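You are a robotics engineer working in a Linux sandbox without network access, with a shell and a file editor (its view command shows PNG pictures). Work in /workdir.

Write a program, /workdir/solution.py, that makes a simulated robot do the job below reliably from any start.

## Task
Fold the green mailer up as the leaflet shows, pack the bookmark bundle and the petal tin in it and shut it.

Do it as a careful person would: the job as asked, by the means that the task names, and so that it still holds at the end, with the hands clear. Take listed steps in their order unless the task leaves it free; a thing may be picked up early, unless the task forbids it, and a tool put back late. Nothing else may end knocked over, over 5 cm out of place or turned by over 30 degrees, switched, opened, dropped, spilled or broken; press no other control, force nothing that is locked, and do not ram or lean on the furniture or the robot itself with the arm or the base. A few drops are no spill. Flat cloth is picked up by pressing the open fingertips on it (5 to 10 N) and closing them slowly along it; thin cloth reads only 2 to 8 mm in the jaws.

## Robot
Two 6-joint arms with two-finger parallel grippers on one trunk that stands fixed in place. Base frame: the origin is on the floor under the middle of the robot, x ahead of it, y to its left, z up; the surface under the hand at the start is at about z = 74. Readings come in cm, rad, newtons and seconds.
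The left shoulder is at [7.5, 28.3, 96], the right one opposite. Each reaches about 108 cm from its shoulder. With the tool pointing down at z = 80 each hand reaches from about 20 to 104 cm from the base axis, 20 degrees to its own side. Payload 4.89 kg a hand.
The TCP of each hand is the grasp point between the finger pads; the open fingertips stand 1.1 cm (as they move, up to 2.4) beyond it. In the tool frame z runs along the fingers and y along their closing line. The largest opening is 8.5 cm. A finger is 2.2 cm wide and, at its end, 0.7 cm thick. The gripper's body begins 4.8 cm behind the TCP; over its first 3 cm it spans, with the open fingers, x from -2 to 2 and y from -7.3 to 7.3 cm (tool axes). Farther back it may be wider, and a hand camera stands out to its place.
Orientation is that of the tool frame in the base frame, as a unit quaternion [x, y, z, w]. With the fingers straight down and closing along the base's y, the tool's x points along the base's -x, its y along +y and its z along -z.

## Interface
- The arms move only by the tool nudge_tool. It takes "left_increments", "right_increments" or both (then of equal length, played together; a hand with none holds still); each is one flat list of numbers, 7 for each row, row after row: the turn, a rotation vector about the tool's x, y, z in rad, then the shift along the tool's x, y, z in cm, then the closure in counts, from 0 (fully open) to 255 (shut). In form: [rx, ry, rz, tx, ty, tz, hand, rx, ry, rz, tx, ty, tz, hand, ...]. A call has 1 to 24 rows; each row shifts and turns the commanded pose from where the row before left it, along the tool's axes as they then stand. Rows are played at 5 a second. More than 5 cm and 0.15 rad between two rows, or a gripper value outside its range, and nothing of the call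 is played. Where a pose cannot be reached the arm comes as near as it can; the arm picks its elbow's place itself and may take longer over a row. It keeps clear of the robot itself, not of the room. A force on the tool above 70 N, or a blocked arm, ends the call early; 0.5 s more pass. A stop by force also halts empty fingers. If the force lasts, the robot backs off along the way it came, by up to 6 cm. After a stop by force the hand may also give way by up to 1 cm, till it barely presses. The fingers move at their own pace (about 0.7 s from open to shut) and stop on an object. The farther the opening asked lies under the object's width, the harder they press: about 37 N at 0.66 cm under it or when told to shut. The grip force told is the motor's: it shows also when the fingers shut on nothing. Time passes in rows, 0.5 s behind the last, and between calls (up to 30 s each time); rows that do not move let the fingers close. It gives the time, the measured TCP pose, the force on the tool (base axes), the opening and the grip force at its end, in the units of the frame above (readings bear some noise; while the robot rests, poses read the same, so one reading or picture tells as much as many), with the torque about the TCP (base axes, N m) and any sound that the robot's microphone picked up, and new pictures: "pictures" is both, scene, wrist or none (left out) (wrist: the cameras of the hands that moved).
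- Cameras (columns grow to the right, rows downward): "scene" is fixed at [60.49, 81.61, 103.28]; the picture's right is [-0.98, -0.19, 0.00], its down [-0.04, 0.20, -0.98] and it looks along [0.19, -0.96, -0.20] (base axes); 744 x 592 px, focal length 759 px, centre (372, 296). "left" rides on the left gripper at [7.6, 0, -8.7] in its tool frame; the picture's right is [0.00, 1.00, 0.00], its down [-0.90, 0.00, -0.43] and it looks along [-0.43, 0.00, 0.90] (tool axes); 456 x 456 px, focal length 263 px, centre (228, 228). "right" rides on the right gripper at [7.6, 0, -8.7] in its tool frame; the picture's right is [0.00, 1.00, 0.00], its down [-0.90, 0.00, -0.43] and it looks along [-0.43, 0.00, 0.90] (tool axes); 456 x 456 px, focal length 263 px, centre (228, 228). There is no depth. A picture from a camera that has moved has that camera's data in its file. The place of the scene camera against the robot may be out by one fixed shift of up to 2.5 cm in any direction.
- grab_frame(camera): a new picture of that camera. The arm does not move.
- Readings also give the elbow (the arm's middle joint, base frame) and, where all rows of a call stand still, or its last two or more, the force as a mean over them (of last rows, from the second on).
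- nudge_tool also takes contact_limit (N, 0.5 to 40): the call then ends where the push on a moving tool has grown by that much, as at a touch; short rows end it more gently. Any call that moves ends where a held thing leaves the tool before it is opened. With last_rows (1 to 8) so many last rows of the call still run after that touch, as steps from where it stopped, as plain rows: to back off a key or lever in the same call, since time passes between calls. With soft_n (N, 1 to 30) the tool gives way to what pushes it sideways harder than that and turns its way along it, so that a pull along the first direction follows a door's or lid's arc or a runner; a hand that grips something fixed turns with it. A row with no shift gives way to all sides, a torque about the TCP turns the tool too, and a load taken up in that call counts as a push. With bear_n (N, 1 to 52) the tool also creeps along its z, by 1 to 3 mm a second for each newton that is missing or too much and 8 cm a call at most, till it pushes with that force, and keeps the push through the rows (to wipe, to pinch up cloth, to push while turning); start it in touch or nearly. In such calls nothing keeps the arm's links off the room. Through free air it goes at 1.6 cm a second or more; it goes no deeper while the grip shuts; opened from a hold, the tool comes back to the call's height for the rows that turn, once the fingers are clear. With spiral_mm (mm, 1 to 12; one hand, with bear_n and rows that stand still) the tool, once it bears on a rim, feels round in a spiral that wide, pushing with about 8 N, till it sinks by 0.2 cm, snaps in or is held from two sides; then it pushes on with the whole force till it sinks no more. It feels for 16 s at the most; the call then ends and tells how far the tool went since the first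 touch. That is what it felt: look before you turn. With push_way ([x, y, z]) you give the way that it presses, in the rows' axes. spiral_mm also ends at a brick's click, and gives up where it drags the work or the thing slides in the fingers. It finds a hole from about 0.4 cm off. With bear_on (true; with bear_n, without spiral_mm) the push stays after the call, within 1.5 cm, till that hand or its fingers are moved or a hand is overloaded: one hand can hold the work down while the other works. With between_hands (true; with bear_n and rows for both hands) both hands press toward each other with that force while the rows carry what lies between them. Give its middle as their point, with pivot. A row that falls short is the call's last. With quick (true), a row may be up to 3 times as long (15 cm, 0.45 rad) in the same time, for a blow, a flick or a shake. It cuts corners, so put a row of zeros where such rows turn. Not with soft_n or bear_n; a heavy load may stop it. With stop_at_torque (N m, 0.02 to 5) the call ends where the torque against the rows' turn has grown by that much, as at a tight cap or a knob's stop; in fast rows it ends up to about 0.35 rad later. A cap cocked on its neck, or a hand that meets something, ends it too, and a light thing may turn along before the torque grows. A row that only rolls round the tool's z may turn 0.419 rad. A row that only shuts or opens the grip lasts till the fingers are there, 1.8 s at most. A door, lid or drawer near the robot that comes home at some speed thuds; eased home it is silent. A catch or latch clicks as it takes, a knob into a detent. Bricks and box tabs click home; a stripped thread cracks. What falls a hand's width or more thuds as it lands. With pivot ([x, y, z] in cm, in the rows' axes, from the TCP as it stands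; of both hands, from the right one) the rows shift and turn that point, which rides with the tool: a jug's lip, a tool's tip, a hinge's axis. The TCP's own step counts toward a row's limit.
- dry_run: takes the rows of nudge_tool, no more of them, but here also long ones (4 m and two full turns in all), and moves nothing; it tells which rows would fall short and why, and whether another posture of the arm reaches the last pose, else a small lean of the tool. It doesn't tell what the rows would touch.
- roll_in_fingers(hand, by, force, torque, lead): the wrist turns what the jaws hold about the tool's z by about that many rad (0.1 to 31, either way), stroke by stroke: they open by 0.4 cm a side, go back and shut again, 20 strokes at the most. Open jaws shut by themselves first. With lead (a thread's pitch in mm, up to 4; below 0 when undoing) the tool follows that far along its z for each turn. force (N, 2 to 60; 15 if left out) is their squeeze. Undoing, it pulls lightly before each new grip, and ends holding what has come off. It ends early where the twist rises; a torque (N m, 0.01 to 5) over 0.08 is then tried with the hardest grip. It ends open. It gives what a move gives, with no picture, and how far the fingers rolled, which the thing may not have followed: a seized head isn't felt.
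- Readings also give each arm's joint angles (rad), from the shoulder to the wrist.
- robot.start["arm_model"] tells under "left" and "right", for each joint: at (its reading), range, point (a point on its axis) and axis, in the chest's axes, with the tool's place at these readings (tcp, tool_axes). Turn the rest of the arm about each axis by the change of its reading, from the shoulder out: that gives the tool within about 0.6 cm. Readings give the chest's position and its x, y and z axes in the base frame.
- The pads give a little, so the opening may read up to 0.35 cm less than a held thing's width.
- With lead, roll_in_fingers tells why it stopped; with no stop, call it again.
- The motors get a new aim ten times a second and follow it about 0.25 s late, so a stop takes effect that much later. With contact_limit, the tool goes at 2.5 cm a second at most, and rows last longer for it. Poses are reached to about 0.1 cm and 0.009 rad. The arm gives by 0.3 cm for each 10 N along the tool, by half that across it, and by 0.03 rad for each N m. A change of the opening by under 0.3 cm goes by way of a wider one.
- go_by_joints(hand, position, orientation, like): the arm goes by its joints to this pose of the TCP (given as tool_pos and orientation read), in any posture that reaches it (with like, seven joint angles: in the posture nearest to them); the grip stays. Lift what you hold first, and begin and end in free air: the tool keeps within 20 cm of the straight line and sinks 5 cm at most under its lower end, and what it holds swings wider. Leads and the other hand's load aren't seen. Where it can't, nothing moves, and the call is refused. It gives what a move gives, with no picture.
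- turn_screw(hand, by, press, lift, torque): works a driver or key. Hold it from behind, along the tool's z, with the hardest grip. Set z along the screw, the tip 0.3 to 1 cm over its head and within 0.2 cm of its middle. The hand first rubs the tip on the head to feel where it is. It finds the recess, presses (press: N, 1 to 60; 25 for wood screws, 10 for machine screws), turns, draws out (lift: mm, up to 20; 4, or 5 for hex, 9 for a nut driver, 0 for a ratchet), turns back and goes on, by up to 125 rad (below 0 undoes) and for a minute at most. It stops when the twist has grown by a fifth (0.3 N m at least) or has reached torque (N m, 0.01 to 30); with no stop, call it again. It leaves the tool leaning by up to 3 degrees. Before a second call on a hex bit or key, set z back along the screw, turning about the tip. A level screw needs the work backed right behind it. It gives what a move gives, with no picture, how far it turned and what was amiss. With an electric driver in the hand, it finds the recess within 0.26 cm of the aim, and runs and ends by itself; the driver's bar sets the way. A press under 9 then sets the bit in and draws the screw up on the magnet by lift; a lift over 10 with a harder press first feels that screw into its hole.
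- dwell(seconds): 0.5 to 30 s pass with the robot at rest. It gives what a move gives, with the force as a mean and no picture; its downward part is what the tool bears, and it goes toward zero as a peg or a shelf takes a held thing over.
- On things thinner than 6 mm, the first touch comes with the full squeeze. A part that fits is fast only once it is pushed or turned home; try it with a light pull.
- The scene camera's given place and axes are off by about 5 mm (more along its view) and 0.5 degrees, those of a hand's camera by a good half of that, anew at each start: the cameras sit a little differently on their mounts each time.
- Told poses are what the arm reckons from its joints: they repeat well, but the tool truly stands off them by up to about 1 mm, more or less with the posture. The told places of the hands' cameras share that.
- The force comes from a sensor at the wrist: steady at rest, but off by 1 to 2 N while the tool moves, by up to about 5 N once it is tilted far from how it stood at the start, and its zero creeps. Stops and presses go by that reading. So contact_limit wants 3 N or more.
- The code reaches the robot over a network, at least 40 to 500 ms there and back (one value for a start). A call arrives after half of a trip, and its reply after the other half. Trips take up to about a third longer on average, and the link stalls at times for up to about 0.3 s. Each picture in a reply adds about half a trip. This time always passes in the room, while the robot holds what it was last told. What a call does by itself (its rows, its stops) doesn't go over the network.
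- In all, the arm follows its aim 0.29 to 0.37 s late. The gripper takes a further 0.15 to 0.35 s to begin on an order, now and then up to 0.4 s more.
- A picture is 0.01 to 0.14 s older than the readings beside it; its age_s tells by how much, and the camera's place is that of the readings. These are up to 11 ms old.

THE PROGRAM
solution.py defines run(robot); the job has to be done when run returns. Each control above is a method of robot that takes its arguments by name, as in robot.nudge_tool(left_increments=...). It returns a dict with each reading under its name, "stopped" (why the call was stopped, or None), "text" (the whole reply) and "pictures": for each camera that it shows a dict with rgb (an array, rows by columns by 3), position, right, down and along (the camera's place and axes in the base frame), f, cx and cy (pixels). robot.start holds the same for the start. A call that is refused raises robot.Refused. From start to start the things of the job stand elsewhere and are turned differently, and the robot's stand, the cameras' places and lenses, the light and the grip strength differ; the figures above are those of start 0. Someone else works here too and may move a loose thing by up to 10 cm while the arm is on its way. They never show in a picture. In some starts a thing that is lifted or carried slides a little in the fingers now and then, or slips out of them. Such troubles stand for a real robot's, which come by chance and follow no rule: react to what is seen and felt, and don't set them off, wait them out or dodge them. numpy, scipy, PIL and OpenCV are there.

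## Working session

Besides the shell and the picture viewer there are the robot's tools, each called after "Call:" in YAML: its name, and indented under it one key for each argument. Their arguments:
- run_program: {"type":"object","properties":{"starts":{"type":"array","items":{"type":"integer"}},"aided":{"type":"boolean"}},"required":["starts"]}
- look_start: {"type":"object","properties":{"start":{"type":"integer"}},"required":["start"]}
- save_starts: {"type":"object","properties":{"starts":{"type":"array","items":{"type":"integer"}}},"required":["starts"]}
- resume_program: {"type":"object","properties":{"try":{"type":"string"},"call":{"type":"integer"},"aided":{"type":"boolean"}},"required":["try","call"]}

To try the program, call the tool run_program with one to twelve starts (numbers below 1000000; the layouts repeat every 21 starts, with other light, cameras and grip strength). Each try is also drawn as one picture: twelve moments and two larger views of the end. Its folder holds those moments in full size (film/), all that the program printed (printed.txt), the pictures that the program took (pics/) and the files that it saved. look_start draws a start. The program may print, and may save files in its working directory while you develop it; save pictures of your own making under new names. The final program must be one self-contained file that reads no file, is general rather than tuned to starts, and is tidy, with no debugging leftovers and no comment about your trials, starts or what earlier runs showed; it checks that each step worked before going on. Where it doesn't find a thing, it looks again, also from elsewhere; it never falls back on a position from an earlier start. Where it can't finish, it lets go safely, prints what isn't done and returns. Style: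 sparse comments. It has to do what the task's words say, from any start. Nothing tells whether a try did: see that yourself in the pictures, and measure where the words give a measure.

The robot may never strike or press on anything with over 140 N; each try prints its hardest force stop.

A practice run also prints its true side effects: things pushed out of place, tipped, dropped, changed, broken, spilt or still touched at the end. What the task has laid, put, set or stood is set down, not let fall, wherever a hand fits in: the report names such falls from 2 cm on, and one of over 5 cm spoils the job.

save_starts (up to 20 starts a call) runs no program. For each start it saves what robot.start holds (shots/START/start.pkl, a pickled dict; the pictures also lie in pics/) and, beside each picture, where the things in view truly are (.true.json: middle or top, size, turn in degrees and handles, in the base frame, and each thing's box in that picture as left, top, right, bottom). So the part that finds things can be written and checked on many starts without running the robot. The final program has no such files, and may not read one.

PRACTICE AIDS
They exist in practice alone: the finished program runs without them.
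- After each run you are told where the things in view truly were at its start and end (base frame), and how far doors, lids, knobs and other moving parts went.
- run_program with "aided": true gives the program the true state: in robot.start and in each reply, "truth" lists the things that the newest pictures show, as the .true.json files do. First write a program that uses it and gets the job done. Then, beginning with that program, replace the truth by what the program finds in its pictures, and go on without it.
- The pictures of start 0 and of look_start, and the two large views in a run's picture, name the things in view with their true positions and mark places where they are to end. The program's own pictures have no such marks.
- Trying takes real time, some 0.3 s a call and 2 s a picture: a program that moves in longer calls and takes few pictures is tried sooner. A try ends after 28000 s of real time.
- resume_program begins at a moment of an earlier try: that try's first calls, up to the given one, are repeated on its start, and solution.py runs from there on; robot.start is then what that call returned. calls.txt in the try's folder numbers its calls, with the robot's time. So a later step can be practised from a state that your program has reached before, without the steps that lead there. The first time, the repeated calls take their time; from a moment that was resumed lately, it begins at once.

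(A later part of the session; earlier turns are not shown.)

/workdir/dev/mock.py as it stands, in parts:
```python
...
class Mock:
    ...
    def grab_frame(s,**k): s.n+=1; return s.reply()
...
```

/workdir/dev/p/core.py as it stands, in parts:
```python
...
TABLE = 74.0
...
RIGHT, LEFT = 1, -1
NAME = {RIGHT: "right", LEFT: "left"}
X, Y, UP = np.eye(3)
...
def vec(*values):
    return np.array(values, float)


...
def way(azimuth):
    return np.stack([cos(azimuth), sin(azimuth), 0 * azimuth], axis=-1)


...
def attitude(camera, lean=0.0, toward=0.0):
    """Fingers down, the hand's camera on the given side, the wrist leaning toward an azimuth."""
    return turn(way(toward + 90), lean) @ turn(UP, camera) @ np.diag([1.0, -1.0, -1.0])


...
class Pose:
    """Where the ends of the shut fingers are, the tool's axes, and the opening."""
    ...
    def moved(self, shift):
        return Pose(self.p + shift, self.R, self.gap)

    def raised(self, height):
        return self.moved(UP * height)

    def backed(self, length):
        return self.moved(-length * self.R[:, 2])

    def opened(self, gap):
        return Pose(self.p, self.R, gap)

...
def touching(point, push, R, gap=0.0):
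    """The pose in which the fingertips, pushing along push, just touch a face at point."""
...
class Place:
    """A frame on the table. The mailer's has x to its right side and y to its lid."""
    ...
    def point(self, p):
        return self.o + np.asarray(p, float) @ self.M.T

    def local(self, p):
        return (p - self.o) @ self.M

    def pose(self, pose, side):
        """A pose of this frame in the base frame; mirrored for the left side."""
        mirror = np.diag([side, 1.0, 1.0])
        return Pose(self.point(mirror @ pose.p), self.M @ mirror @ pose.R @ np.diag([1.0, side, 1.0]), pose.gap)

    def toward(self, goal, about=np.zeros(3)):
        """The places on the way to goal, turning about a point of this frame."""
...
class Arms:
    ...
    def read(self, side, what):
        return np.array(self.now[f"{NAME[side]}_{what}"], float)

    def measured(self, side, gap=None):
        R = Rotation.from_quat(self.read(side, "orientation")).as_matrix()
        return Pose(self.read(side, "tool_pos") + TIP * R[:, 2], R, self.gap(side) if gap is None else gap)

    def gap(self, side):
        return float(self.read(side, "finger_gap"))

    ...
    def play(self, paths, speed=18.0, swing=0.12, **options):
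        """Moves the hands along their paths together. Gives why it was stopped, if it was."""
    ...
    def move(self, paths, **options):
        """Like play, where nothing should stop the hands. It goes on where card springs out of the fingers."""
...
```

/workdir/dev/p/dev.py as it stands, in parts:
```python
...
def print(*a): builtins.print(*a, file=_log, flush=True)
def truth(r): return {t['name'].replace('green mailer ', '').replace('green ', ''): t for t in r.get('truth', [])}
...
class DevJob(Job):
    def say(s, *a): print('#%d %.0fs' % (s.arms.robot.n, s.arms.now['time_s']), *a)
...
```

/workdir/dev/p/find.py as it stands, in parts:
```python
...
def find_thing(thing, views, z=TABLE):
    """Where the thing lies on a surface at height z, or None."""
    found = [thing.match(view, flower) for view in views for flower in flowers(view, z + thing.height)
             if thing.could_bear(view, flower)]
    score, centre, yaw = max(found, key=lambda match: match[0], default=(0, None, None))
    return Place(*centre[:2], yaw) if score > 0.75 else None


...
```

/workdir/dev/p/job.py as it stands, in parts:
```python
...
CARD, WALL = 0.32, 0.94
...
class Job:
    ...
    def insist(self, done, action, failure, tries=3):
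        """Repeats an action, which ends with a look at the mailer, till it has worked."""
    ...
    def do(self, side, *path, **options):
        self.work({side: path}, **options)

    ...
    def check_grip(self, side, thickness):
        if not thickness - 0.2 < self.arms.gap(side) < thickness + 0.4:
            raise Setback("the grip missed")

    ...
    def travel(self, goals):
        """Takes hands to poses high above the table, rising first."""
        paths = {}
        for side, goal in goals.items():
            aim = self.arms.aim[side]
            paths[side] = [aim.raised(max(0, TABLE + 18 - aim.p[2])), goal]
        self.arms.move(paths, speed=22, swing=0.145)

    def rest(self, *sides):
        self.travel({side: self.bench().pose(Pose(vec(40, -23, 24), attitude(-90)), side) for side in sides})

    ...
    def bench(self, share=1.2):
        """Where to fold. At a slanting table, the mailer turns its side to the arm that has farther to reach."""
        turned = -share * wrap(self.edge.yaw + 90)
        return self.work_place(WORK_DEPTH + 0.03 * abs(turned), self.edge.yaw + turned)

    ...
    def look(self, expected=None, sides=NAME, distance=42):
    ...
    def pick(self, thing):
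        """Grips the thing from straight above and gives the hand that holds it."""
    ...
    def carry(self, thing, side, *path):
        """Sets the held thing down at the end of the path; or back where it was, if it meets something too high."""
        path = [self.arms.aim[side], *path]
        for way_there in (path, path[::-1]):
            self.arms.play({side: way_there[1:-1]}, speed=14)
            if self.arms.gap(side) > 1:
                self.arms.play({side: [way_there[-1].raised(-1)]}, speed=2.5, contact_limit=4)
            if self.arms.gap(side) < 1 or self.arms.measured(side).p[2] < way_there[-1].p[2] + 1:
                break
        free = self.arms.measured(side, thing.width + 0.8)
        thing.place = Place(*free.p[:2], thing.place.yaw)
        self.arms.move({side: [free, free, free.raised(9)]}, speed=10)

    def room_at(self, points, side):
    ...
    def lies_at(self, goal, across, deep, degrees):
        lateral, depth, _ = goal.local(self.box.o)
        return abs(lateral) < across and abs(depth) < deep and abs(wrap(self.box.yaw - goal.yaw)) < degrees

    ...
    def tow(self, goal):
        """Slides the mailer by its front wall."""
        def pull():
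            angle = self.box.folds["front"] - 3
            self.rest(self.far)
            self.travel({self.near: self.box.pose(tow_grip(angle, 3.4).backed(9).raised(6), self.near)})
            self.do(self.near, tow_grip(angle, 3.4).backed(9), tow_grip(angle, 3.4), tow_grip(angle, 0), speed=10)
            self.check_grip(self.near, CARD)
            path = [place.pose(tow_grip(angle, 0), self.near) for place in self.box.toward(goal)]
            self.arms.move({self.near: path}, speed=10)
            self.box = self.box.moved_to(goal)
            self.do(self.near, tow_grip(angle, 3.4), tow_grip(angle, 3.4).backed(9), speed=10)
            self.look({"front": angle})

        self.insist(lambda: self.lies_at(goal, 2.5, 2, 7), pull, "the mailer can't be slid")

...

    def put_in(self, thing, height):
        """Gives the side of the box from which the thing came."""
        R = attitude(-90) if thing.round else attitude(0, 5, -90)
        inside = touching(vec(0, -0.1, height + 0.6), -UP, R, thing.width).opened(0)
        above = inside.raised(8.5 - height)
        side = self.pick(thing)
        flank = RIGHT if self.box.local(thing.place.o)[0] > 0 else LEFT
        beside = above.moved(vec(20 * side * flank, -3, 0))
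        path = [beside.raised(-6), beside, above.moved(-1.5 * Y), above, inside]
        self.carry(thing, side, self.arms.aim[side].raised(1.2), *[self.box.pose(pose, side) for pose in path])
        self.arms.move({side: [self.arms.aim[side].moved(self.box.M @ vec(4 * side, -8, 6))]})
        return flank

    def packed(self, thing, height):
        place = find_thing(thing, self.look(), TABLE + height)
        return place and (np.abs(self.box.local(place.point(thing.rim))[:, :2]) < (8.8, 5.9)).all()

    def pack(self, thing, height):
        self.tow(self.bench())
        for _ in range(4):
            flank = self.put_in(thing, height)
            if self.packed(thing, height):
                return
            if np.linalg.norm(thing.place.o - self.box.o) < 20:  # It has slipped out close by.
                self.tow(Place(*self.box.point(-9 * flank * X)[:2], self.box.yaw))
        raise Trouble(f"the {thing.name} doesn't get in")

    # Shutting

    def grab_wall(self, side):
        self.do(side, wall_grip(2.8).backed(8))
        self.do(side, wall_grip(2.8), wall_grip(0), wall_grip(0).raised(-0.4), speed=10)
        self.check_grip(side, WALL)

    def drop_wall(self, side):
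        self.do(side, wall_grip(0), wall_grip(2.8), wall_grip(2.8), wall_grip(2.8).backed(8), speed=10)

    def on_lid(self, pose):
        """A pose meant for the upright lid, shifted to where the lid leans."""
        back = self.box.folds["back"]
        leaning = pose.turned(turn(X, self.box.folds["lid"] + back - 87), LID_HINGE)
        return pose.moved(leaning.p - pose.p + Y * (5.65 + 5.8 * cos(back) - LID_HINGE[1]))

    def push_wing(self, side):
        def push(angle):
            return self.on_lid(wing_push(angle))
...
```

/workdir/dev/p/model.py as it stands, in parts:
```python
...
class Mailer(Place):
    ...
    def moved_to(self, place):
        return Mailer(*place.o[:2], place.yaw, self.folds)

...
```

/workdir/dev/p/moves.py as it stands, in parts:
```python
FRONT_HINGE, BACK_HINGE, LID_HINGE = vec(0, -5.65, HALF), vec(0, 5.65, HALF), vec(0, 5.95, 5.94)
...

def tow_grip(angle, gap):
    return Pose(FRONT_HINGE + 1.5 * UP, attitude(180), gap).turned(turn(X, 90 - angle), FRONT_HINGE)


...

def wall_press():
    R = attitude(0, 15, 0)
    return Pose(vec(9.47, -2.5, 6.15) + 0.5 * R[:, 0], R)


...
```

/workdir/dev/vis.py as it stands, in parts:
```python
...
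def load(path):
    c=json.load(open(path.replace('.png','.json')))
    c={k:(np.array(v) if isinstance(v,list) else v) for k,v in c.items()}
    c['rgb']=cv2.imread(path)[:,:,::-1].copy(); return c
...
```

```bash
cd /workdir/dev; cat p/model.py p/dev.py
```

```text
def both_halves(half):
    return half + [(-x, y) for x, y in reversed(half)]


def cut_out():
    """Each panel of the blank: its parent, the way it sticks out, its outline from hinge to hinge."""
    panels = {
        "base": (None, None, both_halves([(9.32, -5.65), (9.32, 5.65)])),
        "front": ("base", -Y, both_halves([(9.02, -5.65), (9.02, -11.45)])),
        "back": ("base", Y, both_halves([(9.02, 5.65), (9.02, 11.45)])),
        "lid": ("back", Y, both_halves([(8.25, 11.45), (8.25, 22.37)])),
        "tuck": ("lid", Y, both_halves([(7.7, 22.37), (7.7, 25.3), (7.45, 26.4), (6.7, 27.2), (5.6, 27.5)])),
    }
    ear = [(9.02, 5.95), (13.75, 5.95), (14.2, 6.5), (14.2, 9.6), (11.75, 11.03), (9.02, 11.24)]
    one_side = {
        "front ear": ("front", [(x, -y) for x, y in ear]),
        "back ear": ("back", ear),
        "wing": ("lid", [(8.25, 11.6), (10.05, 12.4), (11.7, 14.1), (13.07, 16.3), (13.07, 20), (8.25, 21.72)]),
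        "outer": ("base", [(9.32, -5.65), (15.13, -5.77), (15.13, 5.77), (9.32, 5.65)]),
        "top": ("outer", [(15.13, -5.45), (15.8, -5.4), (15.8, 5.4), (15.13, 5.45)]),
        "inner": ("top", [(15.8, -5.32), (21.38, -5.05), (21.38, 5.05), (15.8, 5.32)]),
    }
    for side in NAME:
        for name, (parent, outline) in one_side.items():
            parent = (parent, side) if parent in one_side else parent
            panels[name, side] = (parent, side * X, [(side * x, y) for x, y in outline])
    return panels


class Panel:
    def __init__(self, parent, out, outline):
        self.parent, self.out = parent, out
        self.corners = np.array([(x, y, HALF) for x, y in outline])
        self.sides = np.roll(self.corners, -1, axis=0) - self.corners
        normals = np.cross(self.sides, UP) / np.linalg.norm(self.sides, axis=1, keepdims=True)
        self.normals = normals * np.sign((self.corners[0] - self.corners.mean(axis=0)) @ normals[0])

    def outside(self, points):
        """How far points of the flat blank lie outside this panel."""
        return (points @ self.normals.T - (self.corners * self.normals).sum(axis=1)).max(axis=-1)

    def rim(self, spacing=0.4):
        counts = (np.linalg.norm(self.sides, axis=1) / spacing).astype(int)
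        points = [corner + side * (k + 0.5) / n for corner, side, n in zip(self.corners, self.sides, counts)
                  for k in range(n)]
        return np.array(points), np.repeat(self.normals, counts, axis=0)


PANELS = {name: Panel(*spec) for name, spec in cut_out().items()}


def all_rims():
    """Points on the panels' rims: their panel, place and outward normal, and whose crease they lie on, if any."""
    rims = []
    for i, (name, panel) in enumerate(PANELS.items()):
        points, normals = panel.rim()
        crease = np.full(len(points), -1)
        for j, (other, neighbour) in enumerate(PANELS.items()):
            if other == panel.parent or neighbour.parent == name:
                crease[neighbour.outside(points + 0.02 * normals) < 0] = max(i, j)
        rims.append((np.full(len(points), i), points, normals, crease))
    return [np.concatenate(column) for column in zip(*rims)]


RIM_PANEL, RIM, RIM_NORMAL, RIM_CREASE = all_rims()


def carried(frames, panel, points):
    """Points of the flat blank, each carried along by its panel."""
    R, t = (np.array(column)[panel] for column in zip(*frames.values()))
    return np.einsum("nij,nj->ni", R, points) + t


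class Mailer(Place):
    """The mailer's place and the angles of its creases."""

    def __init__(self, x, y, yaw, folds=None):
        super().__init__(x, y, yaw)
        self.folds = {**dict.fromkeys(PANELS, 0.0), **(folds or {})}

    def stepped(self, steps):
        x, y = self.o[:2] + [steps.get(axis, 0) for axis in "xy"]
        folds = {name: angle + steps.get(name, 0) for name, angle in self.folds.items()}
        return Mailer(x, y, self.yaw + steps.get("yaw", 0), folds)

    def folded(self, folds):
        return Mailer(*self.o[:2], self.yaw, self.folds | folds)

    def moved_to(self, place):
        return Mailer(*place.o[:2], place.yaw, self.folds)

    def frames(self):
        """For each panel, the turn and shift that take the flat blank's points to the base frame."""
        frames = {"base": (self.M, self.o)}
        for name, panel in list(PANELS.items())[1:]:
            R, t = frames[panel.parent]
            fold = turn(np.cross(panel.out, UP), self.folds[name])
            frames[name] = R @ fold, t + R @ (panel.corners[0] - fold @ panel.corners[0])
        return frames


def hidden(frames, eye, points, beyond=False):
    """Whether some panel lies between the eye and each point, or anywhere along that ray."""
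    blocked = np.zeros(len(points), bool)
    for name, (R, t) in frames.items():
        start, rays = (eye - t) @ R, (points - eye) @ R
        depth = (HALF - start[2]) / (rays[:, 2] + 1e-9)
        near = beyond or depth < 1 - 0.1 / np.linalg.norm(rays, axis=1)
        blocked |= near & (depth > 0) & (PANELS[name].outside(start + depth[:, None] * rays) < 0.1)
    return blocked


class View:
    """The part of a hand's picture that its fingers leave free. mount corrects the camera's turn and place."""

    def __init__(self, picture, mount):
        self.rgb = np.asarray(picture["rgb"], np.float32)[:int(picture["cy"] + 0.08 * picture["f"])]
        self.told = np.array([picture[key] for key in ("right", "down", "along")], float)
        self.position, self.f = np.array(picture["position"], float), picture["f"]
        self.centre, self.mount = vec(picture["cx"], picture["cy"]) - 0.5, mount
        red, green, blue = cv2.split(cv2.GaussianBlur(self.rgb, (0, 0), 0.6))
        self.green = (green - red) / (green + red + 20)
        ratios = (red / (green + 1))[self.green > 2 * GREEN]
        self.foreign = red - green * (np.median(ratios) if ratios.size else 0.7)
        self.apart = self.foreign / (0.17 * green + 8)
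        self.pink = (np.minimum(red - green, 2 * (blue - green) + 50)) / (red + green + 20)
        self.white, self.light = np.log(blue + 10), np.log(red + green + 20)
        self.pale = self.white - np.log(np.maximum(red, blue) + 10)

    @property
    def eye(self):
        return self.position + self.mount[3:] @ self.told

    @property
    def axes(self):
        return Rotation.from_rotvec(self.mount[:3]).as_matrix() @ self.told

    def pixels(self, points):
        local = (points - self.eye) @ self.axes.T
        return self.centre + self.f * local[..., :2] / np.maximum(local[..., 2:], 1e-3)

    def on_level(self, pixel, z):
        ray = np.append((pixel - self.centre) / self.f, 1) @ self.axes
        return self.eye + ray * (z - self.eye[2]) / min(ray[2], -1e-3)

    def holds(self, pixels, margin=2):
        return ((pixels > margin) & (pixels < vec(*self.green.shape[::-1]) - 1 - margin)).all(axis=-1)

    @staticmethod
    def sample(image, pixels):
        return ndimage.map_coordinates(image, [pixels[..., 1], pixels[..., 0]], order=1, mode="nearest")

    def at(self, image, points):
        """The image's values at points of the room, NaN where they are out of view."""
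        pixels = self.pixels(points)
        return np.where(self.holds(pixels), self.sample(image, pixels), np.nan)


class Outline:
    """The points where the green of a mailer should end in a view: at its silhouette and beside its cut edges."""

    def __init__(self, mailer, view):
        def blocked(points, beyond=False):
            return hidden(frames, view.eye, carried(frames, RIM_PANEL, points), beyond)

        self.view, frames = view, mailer.frames()
        sight = np.array([(view.eye - t) @ R for R, t in frames.values()])[RIM_PANEL] - RIM
        distance = np.linalg.norm(sight, axis=1)
        face, bend = np.sign(sight[:, 2:]), np.array(list(mailer.folds.values()))[RIM_CREASE] * (RIM_CREASE >= 0)
        cut = (RIM_CREASE < 0) & (2 * HALF * (sight * RIM_NORMAL).sum(axis=1) * view.f > distance ** 2)
        corner = RIM + face * HALF * (UP - np.tan(np.radians(np.minimum(bend, 100)) / 2)[:, None] * RIM_NORMAL)
        free = ~cut & (np.abs(sight[:, 2]) > 0.15 * distance) & ((RIM_CREASE < 0) | (face[:, 0] < 0) & (bend > 30))
        free &= ~blocked(corner - 0.15 * RIM_NORMAL) & ~blocked(corner + 0.5 * RIM_NORMAL, True)
        cut &= ~blocked(RIM + 0.15 * RIM_NORMAL)
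        kinds = [(free, corner, RIM_NORMAL)]
        kinds += [(cut & blocked(RIM + 3 * HALF * up, True), RIM + HALF * up, 0 * RIM - up) for up in (UP, -UP)]
        keep, points, outward = (np.concatenate(column) for column in zip(*kinds))
        panel, tangent = np.tile(RIM_PANEL, 3), np.tile(np.cross(RIM_NORMAL, UP), (3, 1))
        keep &= view.holds(view.pixels(carried(frames, panel, points)))
        self.panel, self.points = panel[keep], points[keep]
        self.at = self.pixels(frames)
        along, away = (self.pixels(frames, 0.05 * step[keep]) - self.at for step in (tangent, outward))
        across = along[:, ::-1] * vec(1, -1) / np.linalg.norm(along, axis=1, keepdims=True)
        self.across = across * np.sign((across * away).sum(axis=1, keepdims=True))
        self.scale = view.f / np.tile(distance, 3)[keep]

    def pixels(self, frames, step=0.0):
        return self.view.pixels(carried(frames, self.panel, self.points + step))

    def shift(self, frames):
        return ((self.pixels(frames) - self.at) * self.across).sum(axis=1)

    def edges(self, window):
        """How many pixels farther out the green does end, NaN where it doesn't within window cm."""
        if not len(self.at):
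            return np.zeros(0)
        limit = np.maximum(window * self.scale, 1.5)[:, None]
        steps = np.arange(-np.ceil(limit.max()) - 2, np.ceil(limit.max()) + 2.1, 0.5)
        pixels = self.at[:, None] + steps[:, None] * self.across[:, None]
        foreign, apart = self.view.sample(self.view.foreign, pixels), self.view.sample(self.view.apart, pixels)
        rise, steps = foreign[:, 6:-2] - foreign[:, 2:-6], steps[4:-4]
        ends = (apart[:, :-8] < 1) & (apart[:, 5:-3].clip(min=apart[:, 8:]) > 0.8) & (np.abs(steps) <= limit)
        ends &= (rise > 5) & (rise >= np.roll(rise, 1, axis=1)) & (rise >= np.roll(rise, -1, axis=1))
        best = (ends * np.minimum(rise, 30) / (1 + (steps / limit) ** 2)).argmax(axis=1).clip(1, len(steps) - 2)
        before, peak, after = (rise[np.arange(len(best)), best + k] for k in (-1, 0, 1))
        between = np.clip(0.25 * (after - before) / np.maximum(2 * peak - before - after, 1e-3), -0.25, 0.25)
        return np.where(ends.any(axis=1), steps[best] + between, np.nan)


def fit(mailer, views, spread, mounts=(), windows=(1.2, 0.8, 0.5, 0.3, 0.2, 0.15)):
    """Adjusts the values named in spread, each known about that well, and the given camera mounts."""
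    mount_spread = [0.005] * 3 + [0.25] * 3
    sigma = np.array([*spread.values()] + mount_spread * len(mounts))
    moved = np.concatenate([np.zeros(len(spread)), *mounts])
    for window in windows:
        outlines, frames = [Outline(mailer, view) for view in views], mailer.frames()
        found = np.concatenate([outline.edges(window) for outline in outlines])
        scale = np.concatenate([outline.scale for outline in outlines])
        slopes = []
        for name in spread:
            nudged = mailer.stepped({name: 1e-3}).frames()
            slopes.append(np.concatenate([outline.shift(nudged) for outline in outlines]) / 1e-3)
        for mount in mounts:
            for k in range(6):
                mount[k] += 1e-5
                slopes.append(np.concatenate([outline.shift(frames) for outline in outlines]) / 1e-5)
                mount[k] -= 1e-5
        seen = ~np.isnan(found)
        J, found, step = np.array(slopes).T[seen], found[seen], np.zeros(len(sigma))
        noise = np.maximum(0.4 * window * scale[seen], 0.5)
        for _ in range(5):
            weight = 1 / (noise ** 2 + (found - J @ step) ** 2) ** 2 * noise ** 2 / 4
            step = np.linalg.solve(J.T * weight @ J + np.diag(sigma ** -2.0), J.T * weight @ found - moved / sigma ** 2)
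        moved += step
        mailer = mailer.stepped(dict(zip(spread, step)))
        for mount, change in zip(mounts, step[len(spread):].reshape(-1, 6)):
            mount += change
    return mailer


def agreement(mailer, views, names=PANELS, window=0.2):
    """How many outline points of these panels the views confirm, and how many they should show."""
    chosen = [i for i, name in enumerate(PANELS) if name in names]
    outlines = [Outline(mailer, view) for view in views]
    met = np.concatenate([~np.isnan(outline.edges(window))[np.isin(outline.panel, chosen)] for outline in outlines])
    return met.sum(), len(met)


import builtins, json, sys, time, traceback
np.set_printoptions(precision=2, suppress=True, linewidth=220)
_log = open('log.txt', 'w')
def print(*a): builtins.print(*a, file=_log, flush=True)
def truth(r): return {t['name'].replace('green mailer ', '').replace('green ', ''): t for t in r.get('truth', [])}
TN = {'front': 'front wall', 'back': 'back wall', 'lid': 'lid', 'tuck': 'tuck'}
for _s in NAME:
    for _a, _b in (('front ear', 'front ear'), ('back ear', 'back ear'), ('wing', 'lid wing'), ('outer', 'outer wall'), ('top', 'wall top'), ('inner', 'inner wall')): TN[_a, _s] = NAME[_s] + ' ' + _b
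def ab(n): return n[0].upper() if isinstance(n, str) else ('R' if n[1] > 0 else 'L') + ''.join(w[0] for w in n[0].split())
def true_folds(T):
    out = {}
    for k, n in TN.items():
        t = T.get(n) or (next((v for m, v in T.items() if 'tuck' in m), None) if k == 'tuck' else None)
        if t and 'now' in t: out[k] = t['now']
    m = T.get('mailer')
    if m and 'back' not in out and m['tilt'] < 3:
        seen = [k for k in ('lid', ('back ear', 1), ('back ear', -1), ('wing', 1), ('wing', -1)) if TN[k] in T and (k == 'lid' or k[0] != 'wing' or 'lid' in out)]
        def miss(B):
            fr = Mailer(*m['centre'][:2], m['yaw'], out | {'back': B}).frames()
            return sum(np.sum((fr[k][0] @ (PANELS[k].corners.min(0) + PANELS[k].corners.max(0)) / 2 + fr[k][1] - T[TN[k]]['centre']) ** 2) for k in seen)
        if seen and any(T[TN[k]]['centre'][2] > 75 for k in seen): out['back'] = min(np.arange(40, 100, 1.), key=miss)
    return out
def angles(T):
    m = T.get('mailer'); s = ''
    if m: s = 'M %.1f %.1f %.1f %d t%s | ' % (m['centre'][0], m['centre'][1], m['centre'][2] - 74.1, m['yaw'], m['tilt'])
    return s + ' '.join('%s=%.0f' % (ab(k), a) for k, a in true_folds(T).items() if abs(a) >= 2.5 and not (k[0] in ('outer', 'top', 'inner', 'front ear', 'back ear', 'wing') and abs(a - 90) < 3))
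class Spy:
    def __init__(s, robot, n=0): s.r = robot; s.n = n; s.start = robot.start; s.Refused = robot.Refused; s.T = truth(robot.start); s.shots = []
    def __getattr__(s, k):
        f = getattr(s.r, k)
        def g(**kw):
            s.n += 1; r = f(**kw)
            odd = [l for l in r['text'].split('\n') if l and not l.startswith(('left_', 'right_', 'chest', 'time_s', 'left joints', 'right joints')) and 'commanded pose now lies' not in l and not l.startswith('stops so far')]
            if odd and k not in ('grab_frame', 'dry_run'): print('  #%d NOTE' % s.n, ' / '.join(odd).replace('; the commanded pose is now the measured one', '')[:200])
            if k == 'grab_frame': s.T.update(truth(r)); s.shots.append((s.n, kw['camera']))
            else: s.T = {}
            return r
        return g
def enc(v):
    if isinstance(v, np.ndarray): return {'@': 'arr', 'v': v.tolist()}
    if isinstance(v, np.generic): return v.item()
    if isinstance(v, dict): return {'@': 'dict', 'v': [[enc(a), enc(b)] for a, b in v.items()]}
    if isinstance(v, tuple): return {'@': 'tuple', 'v': [enc(a) for a in v]}
    if isinstance(v, list): return [enc(a) for a in v]
    if isinstance(v, (Place, Pose, Thing)): return {'@': type(v).__name__, 'v': enc(v.__dict__)}
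    return v
def dec(v):
    if isinstance(v, list): return [dec(a) for a in v]
    if not isinstance(v, dict): return v
    k, v = v['@'], v['v']
    if k == 'arr': return np.array(v)
    if k == 'dict': return {dec(a): dec(b) for a, b in v}
    if k == 'tuple': return tuple(dec(v))
    o = object.__new__(globals()[k]); o.__dict__.update(dec(v)); return o
OPT = dict(trace=(), snap=(), fix=False, until=99)
class DevJob(Job):
    def say(s, *a): print('#%d %.0fs' % (s.arms.robot.n, s.arms.now['time_s']), *a)
    def where(s):
        f = sys._getframe(2)
        while f.f_code.co_name in ('work', 'do', 'press', '<dictcomp>', '<listcomp>', 'grab_front', 'drop_front', 'look', 'grab_wall', 'drop_wall', '<lambda>'): f = f.f_back
        return f.f_code.co_name, f.f_lineno - f.f_code.co_firstlineno
    def snap(s):
        r = s.arms.robot; return angles(truth(r.grab_frame(camera='scene')))
    def work(s, paths, **o):
        name, line = s.where()
        try: Job.work(s, paths, **o)
        finally:
            if name in OPT['trace'] or name in OPT['snap']:
                a = s.arms; t = ' '.join('%s%s F%s%s' % (NAME[h][0], '*' * (h in paths), np.round(s.box.M.T @ a.force(h)).astype(int), ' g%.2f' % a.gap(h) if a.gap(h) > .01 else '') for h in NAME)
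                s.say(name, line, t, s.snap() if name in OPT['snap'] else '')
    def compare(s, tag):
        T = s.arms.robot.T; m = T.get('mailer'); b = s.box
        if not m: return s.say(tag, 'est %.1f %.1f %.0f' % (*b.o[:2], b.yaw), ' '.join('%s=%.0f' % (ab(k), a) for k, a in b.folds.items() if abs(a) > 4))
        e = b.M.T @ (b.o - m['centre']); F = true_folds(T); dy = wrap(b.yaw - m['yaw'])
        s.say(tag, angles(T), '| err %.2f %.2f %.1f' % (e[0], e[1], dy), ' '.join('%s%+.0f' % (ab(k), b.folds[k] - a) for k, a in F.items() if abs(b.folds[k] - a) > 2.5))
        if OPT['fix']:
            if np.hypot(*e[:2]) > .25 or abs(dy) > 1.6: s.box = b.moved_to(Place(*m['centre'][:2], m['yaw'])); s.say('FIXED')
            s.box = s.box.folded(F)
    def look(s, *a, **k):
        name, line = s.where(); n = len(s.arms.robot.shots); before = s.box
        try: return Job.look(s, *a, **k)
        finally:
            json.dump(enc(dict(before=before, args=list(a), after=s.box, shots=s.arms.robot.shots[n:], mounts=s.mounts, truth=s.arms.robot.T, name=name)), open('look_%03d.json' % s.arms.robot.n, 'w'))
            s.compare('look ' + name)
    def let_go(s):
        e = sys.exc_info()[1]; s.say('SETBACK', e, '<'.join('%s:%d' % (f.f_code.co_name, n - f.f_code.co_firstlineno) for f, n in list(traceback.walk_tb(e.__traceback__))[::-1] if f.f_code.co_name not in ('move', 'work', 'do', '<lambda>', 'insist')) if e else '', 'g %.2f %.2f' % (s.arms.gap(1), s.arms.gap(-1))); Job.let_go(s)
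    def draw_near(s, *a): s.say('draw_near', *a[1:]); Job.draw_near(s, *a)
    def look_at_blank(s): Job.look_at_blank(s); f, OPT['fix'] = OPT['fix'], False; s.compare('blank'); OPT['fix'] = f
    def slide_blank(s):
        Job.slide_blank(s); b = s.box; s.say('cage', *[(b.local(a.p)[:2].round(), int(a.R[2, 2] > -.9)) for a in s.arms.aim.values()], 'to', b.o[:2], round(b.yaw))
    def calibrate(s):
        if OPT.get('nocal'): return
        T = s.arms.robot.T; Job.calibrate(s); s.arms.robot.T = T; s.compare('calibrated')
    def spot(s, thing, *a):
        r = Job.spot(s, thing, *a); t = s.arms.robot.T.get(thing.name); p = thing.place
        s.say('spot', thing.name[-6:], p.o[:2], '%.0f' % p.yaw, 'err %s %.0f' % (p.o[:2] - t['centre'][:2], 0 if thing.round else wrap(p.yaw - t['yaw'])) if t else '')
        return r
def run(robot):
    ck = globals().get('CK'); job = DevJob(Spy(robot, ck['n'] if ck else 0)); first = 0
    if ck:
        d = dec(ck['state']); job.arms.aim = d.pop('aim', None) or {h: job.arms.measured(h, 0.0) for h in NAME}; job.arms.clicks = d.pop('clicks', 0); job.__dict__.update(d); first = ck['step']
    steps = job.steps()
    try:
        for i in range(first, min(len(steps), OPT['until'])):
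            steps[i][1](); job.say('DONE', i, steps[i][0][:24], 'cpu %.0f' % time.process_time())
            json.dump(dict(n=job.arms.robot.n, step=i + 1, state=enc({**{k: v for k, v in job.__dict__.items() if k != 'arms'}, 'aim': job.arms.aim, 'clicks': job.arms.clicks})), open('ck_%d.json' % (i + 1), 'w'))
    except Exception as e:
        job.say('TROUBLE', repr(e), ' < '.join('%s:%d' % (f.name, f.lineno) for f in traceback.extract_tb(e.__traceback__)[::-1]))
```

```bash
cd /workdir/dev; python3 - <<'E'
s=open('p/job.py').read()
a=s.index('    def put_in(self, thing, height):'); b=s.index('    # Shutting')
new='''    def packed(self, thing, height):
        place = find_thing(thing, self.look(), TABLE + height)
        return place and (np.abs(self.box.local(place.point(thing.rim))[:, :2]) < (8.8, 5.9)).all()

    def clear_wall(self, side):
        """Slides the box away from what leans on that wall outside, and pushes in what rests on top of it."""
        self.tow(Place(*self.box.point(-9 * side * X)[:2], self.box.yaw))
        self.rest(RIGHT, LEFT)
        self.grab_wall(-side)
        self.do(side, over_wall(15).raised(8), over_wall(15))
        self.do(side, over_wall(7.6), over_wall(7.6), over_wall(8.6).raised(8), speed=6)
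        self.drop_wall(-side)

    def put_in(self, thing, height):
        R = attitude(-90) if thing.round else attitude(0, 5, -90)
        inside = touching(vec(0, -0.1, height + 0.6), -UP, R, thing.width).opened(0)
        above = inside.raised(8.5 - height)
        side = self.pick(thing)
        flank = RIGHT if self.box.local(thing.place.o)[0] > 0 else LEFT
        beside = above.moved(vec(20 * side * flank, -3, 0))
        path = [self.box.pose(pose, side) for pose in (beside.raised(-6), beside, above.moved(-1.5 * Y), above, inside)]
        slipped = self.carry(thing, side, self.arms.aim[side].raised(1.2), *path)
        self.arms.move({side: [self.arms.aim[side].moved(self.box.M @ vec(4 * side, -8, 6))]})
        if slipped and np.linalg.norm(thing.place.o - self.box.o) < 20 and not self.packed(thing, height):
            self.clear_wall(flank)

    def pack(self, thing, height):
        self.tow(self.bench())
        self.insist(lambda: self.packed(thing, height), lambda: self.put_in(thing, height),
                    f"the {thing.name} doesn't get in", 4)

'''
s=s[:a]+new+s[b:]
old='''        """Sets the held thing down at the end of the path; or back where it was, if it meets something too high."""
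'''
new='''        """Sets the held thing down at the end of the path, or back where it was if it meets something too high.

        Tells whether it has slipped out of the fingers on the way.
        """
'''
assert old in s; s=s.replace(old,new)
old='''            if self.arms.gap(side) < 1 or self.arms.measured(side).p[2] < way_there[-1].p[2] + 1:
                break
'''
new='''            slipped = self.arms.gap(side) < 1
            if slipped or self.arms.measured(side).p[2] < way_there[-1].p[2] + 1:
                break
'''
assert old in s; s=s.replace(old,new)
old='''        self.arms.move({side: [free, free, free.raised(9)]}, speed=10)
'''
new=old+'''        return slipped
'''
assert old in s; s=s.replace(old,new)
old=s[s.index('        """Slides the mailer by its front wall."""'):s.index('        self.insist(lambda: self.lies_at(goal, 2.5')]
new='''        """Slides the mailer by its front wall. Once that stands fast, the fingers keep above the contents."""
        def pull():
            angle, height = self.box.folds["front"] - 3, 4.2 if all(map(self.rolled, NAME)) else 1.5
            free, grip = tow_grip(angle, height, 3.4), tow_grip(angle, height, 0)
            self.rest(self.far)
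            self.travel({self.near: self.box.pose(free.backed(9).raised(6), self.near)})
            self.do(self.near, free.backed(9), free, grip, speed=10)
            self.check_grip(self.near, CARD)
            self.arms.move({self.near: [place.pose(grip, self.near) for place in self.box.toward(goal)]}, speed=10)
            self.box = self.box.moved_to(goal)
            self.do(self.near, free, free.backed(9), speed=10)
            self.look({"front": angle})

'''
s=s.replace(old,new)
open('p/job.py','w').write(s)
m=open('p/moves.py').read()
old='''def tow_grip(angle, gap):
    return Pose(FRONT_HINGE + 1.5 * UP,'''
new='''def tow_grip(angle, height, gap):
    return Pose(FRONT_HINGE + height * UP,'''
assert old in m; m=m.replace(old,new)
old='''def wall_press():'''
new='''def over_wall(x):
    return Pose(vec(x, -2, 6.8), attitude(-90, 18, -90))


def wall_press():'''
m=m.replace(old,new)
open('p/moves.py','w').write(m)
E
grep -n tow_grip p/*.py | grep -v ops0; ls /workdir/runs | tail -30; ls /workdir/runs/068_start1 | head -30; cat /workdir/runs/068_start1/printed.txt | head
```

```text
p/job.py:358:            free, grip = tow_grip(angle, height, 3.4), tow_grip(angle, height, 0)
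p/moves.py:50:def tow_grip(angle, height, gap):
063_start213
063_start226
063_start45
064_start213
065_start235
065_start237
065_start239
065_start241
065_start242
065_start244
065_start245
065_start246
065_start247
065_start248
065_start249
065_start250
066_start239
067_start239
068_start0
068_start1
068_start10
068_start16
068_start2
068_start4
068_start5
068_start7
068_start8
068_start9
069_start2
070_start2
calls.txt
ck_1.json
ck_10.json
ck_11.json
ck_2.json
ck_3.json
ck_4.json
ck_5.json
ck_6.json
ck_7.json
ck_8.json
ck_9.json
film
film.png
log.txt
look_070.json
look_079.json
look_092.json
look_101.json
look_115.json
look_129.json
look_151.json
look_170.json
look_192.json
look_205.json
look_213.json
look_226.json
look_234.json
look_247.json
look_269.json
```

```bash
cd /workdir/dev; python3 - <<'E'
s=open('p/job.py').read()
old='''    def packed(self, thing, height):
        place = find_thing(thing, self.look(), TABLE + height)
'''
new='''    def close_by(self, thing):
        return np.linalg.norm(thing.place.o - self.box.o) < 21

    def packed(self, thing, height):
        place = self.close_by(thing) and find_thing(thing, self.look(), TABLE + height)
'''
assert old in s; s=s.replace(old,new)
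old="if slipped and np.linalg.norm(thing.place.o - self.box.o) < 20 and not"
assert old in s; s=s.replace(old,"if slipped and self.close_by(thing) and not")
open('p/job.py','w').write(s)
E
for r in 0 1 10 16 2 4 5 7 8 9; do python3 -c "
import json,glob
f='/workdir/runs/068_start$r/ck_7.json'
import os
print($r, json.load(open(f))['n'] if os.path.exists(f) else None)"; done; cat /workdir/dev/logs; grep -n "inject\|INJ\|slip" /workdir/runs/068_start1/log.txt | head; ls /workdir/tmp/*.py | tail -40 | xargs -n 12
```

```text
0 199
1 192
10 199
16 191
2 None
4 173
5 221
7 205
8 174
9 182
#!/bin/bash
# logs run [grep] [width]
for d in /workdir/runs/$1*/; do echo "== $(basename $d)"; cat $d/log.txt | sed -E 's/  +/ /g; s/\[ /[/g; s/ \]/]/g; s/-0\. /0 /g; s/\. / /g; s/\.\]/]/g; s/Rfe=9[01] //; s/Lfe=9[01] //; s/ Ro=90 Rt=8[01] Ri=9[89]/ R-ok/; s/ Lo=90 Lt=8[01] Li=9[89]/ L-ok/; s/ 0\.[01] (-?[0-9]+) t0 \|/ \1/; s/look //; s/array//g' | grep -v DONE | grep -E "${2:-.}" | cut -c1-${3:-170}; done
31:#200 522s INJECTED bookmark bundle 11
43:#242 636s INJECTED petal tin 10
/workdir/tmp/cage.py /workdir/tmp/cage0.py /workdir/tmp/e.py /workdir/tmp/fuzz.py /workdir/tmp/mos.py /workdir/tmp/moves_astride.py /workdir/tmp/q.py /workdir/tmp/q2.py /workdir/tmp/reach_wing.py /workdir/tmp/real.py /workdir/tmp/real0.py /workdir/tmp/rp.py
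/workdir/tmp/rp2.py /workdir/tmp/rp3.py /workdir/tmp/sync.py /workdir/tmp/t.py /workdir/tmp/t1.py /workdir/tmp/t2.py /workdir/tmp/t3.py /workdir/tmp/t4.py /workdir/tmp/t5.py /workdir/tmp/tinscore.py /workdir/tmp/top.py /workdir/tmp/ts2.py
/workdir/tmp/ts3.py /workdir/tmp/ts4.py /workdir/tmp/x.py /workdir/tmp/x2.py /workdir/tmp/x3.py
```

```bash
cd /workdir; cat > tmp/inj.py <<'E'
_done = set()
def _carry(s, thing, side, *path):
    if len(path) > 4 and thing.name not in _done:
        _done.add(thing.name)
        rng = np.random.default_rng(int(abs(s.edge.o[0] * 1000 + thing.place.o[1] * 777)))
        x = rng.uniform(3, 8.5) if not thing.round else rng.uniform(3, 10)
        a, b = path[2], path[3]
        mid = Pose(a.p + (20 - x) / 20 * (b.p - a.p), a.R, 0)
        s.arms.play({side: [*path[:3], mid]}, speed=14)
        if s.arms.gap(side) > 1:
            s.arms.play({side: [mid.opened(thing.width + 1)] * 2}); s.arms.play({side: [mid] * 3})
            s.say('INJECTED', thing.name, round(x, 1), s.things())
        return Job.carry(s, thing, side, mid, mid)
    return Job.carry(s, thing, side, *path)
def _things(s):
    T = truth(s.arms.robot.grab_frame(camera='scene')); T.update(s.arms.robot.T)
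    return ' '.join('%s %s t%s' % (k[-6:], s.box.local(np.array(T[k]['centre'])).round(1), T[k].get('tilt')) for k in ('bookmark bundle', 'petal tin') if k in T)
def _packed(s, thing, h):
    r = Job.packed(s, thing, h); s.say('packed', thing.name, bool(r), s.things()); return r
def _clear(s, side): s.say('clear_wall', side); Job.clear_wall(s, side)
DevJob.carry, DevJob.things, DevJob.packed, DevJob.clear_wall = _carry, _things, _packed, _clear
E
cd dev; EXTRA=tmp/inj.py ./mk ""
```

```text
(no output)
```

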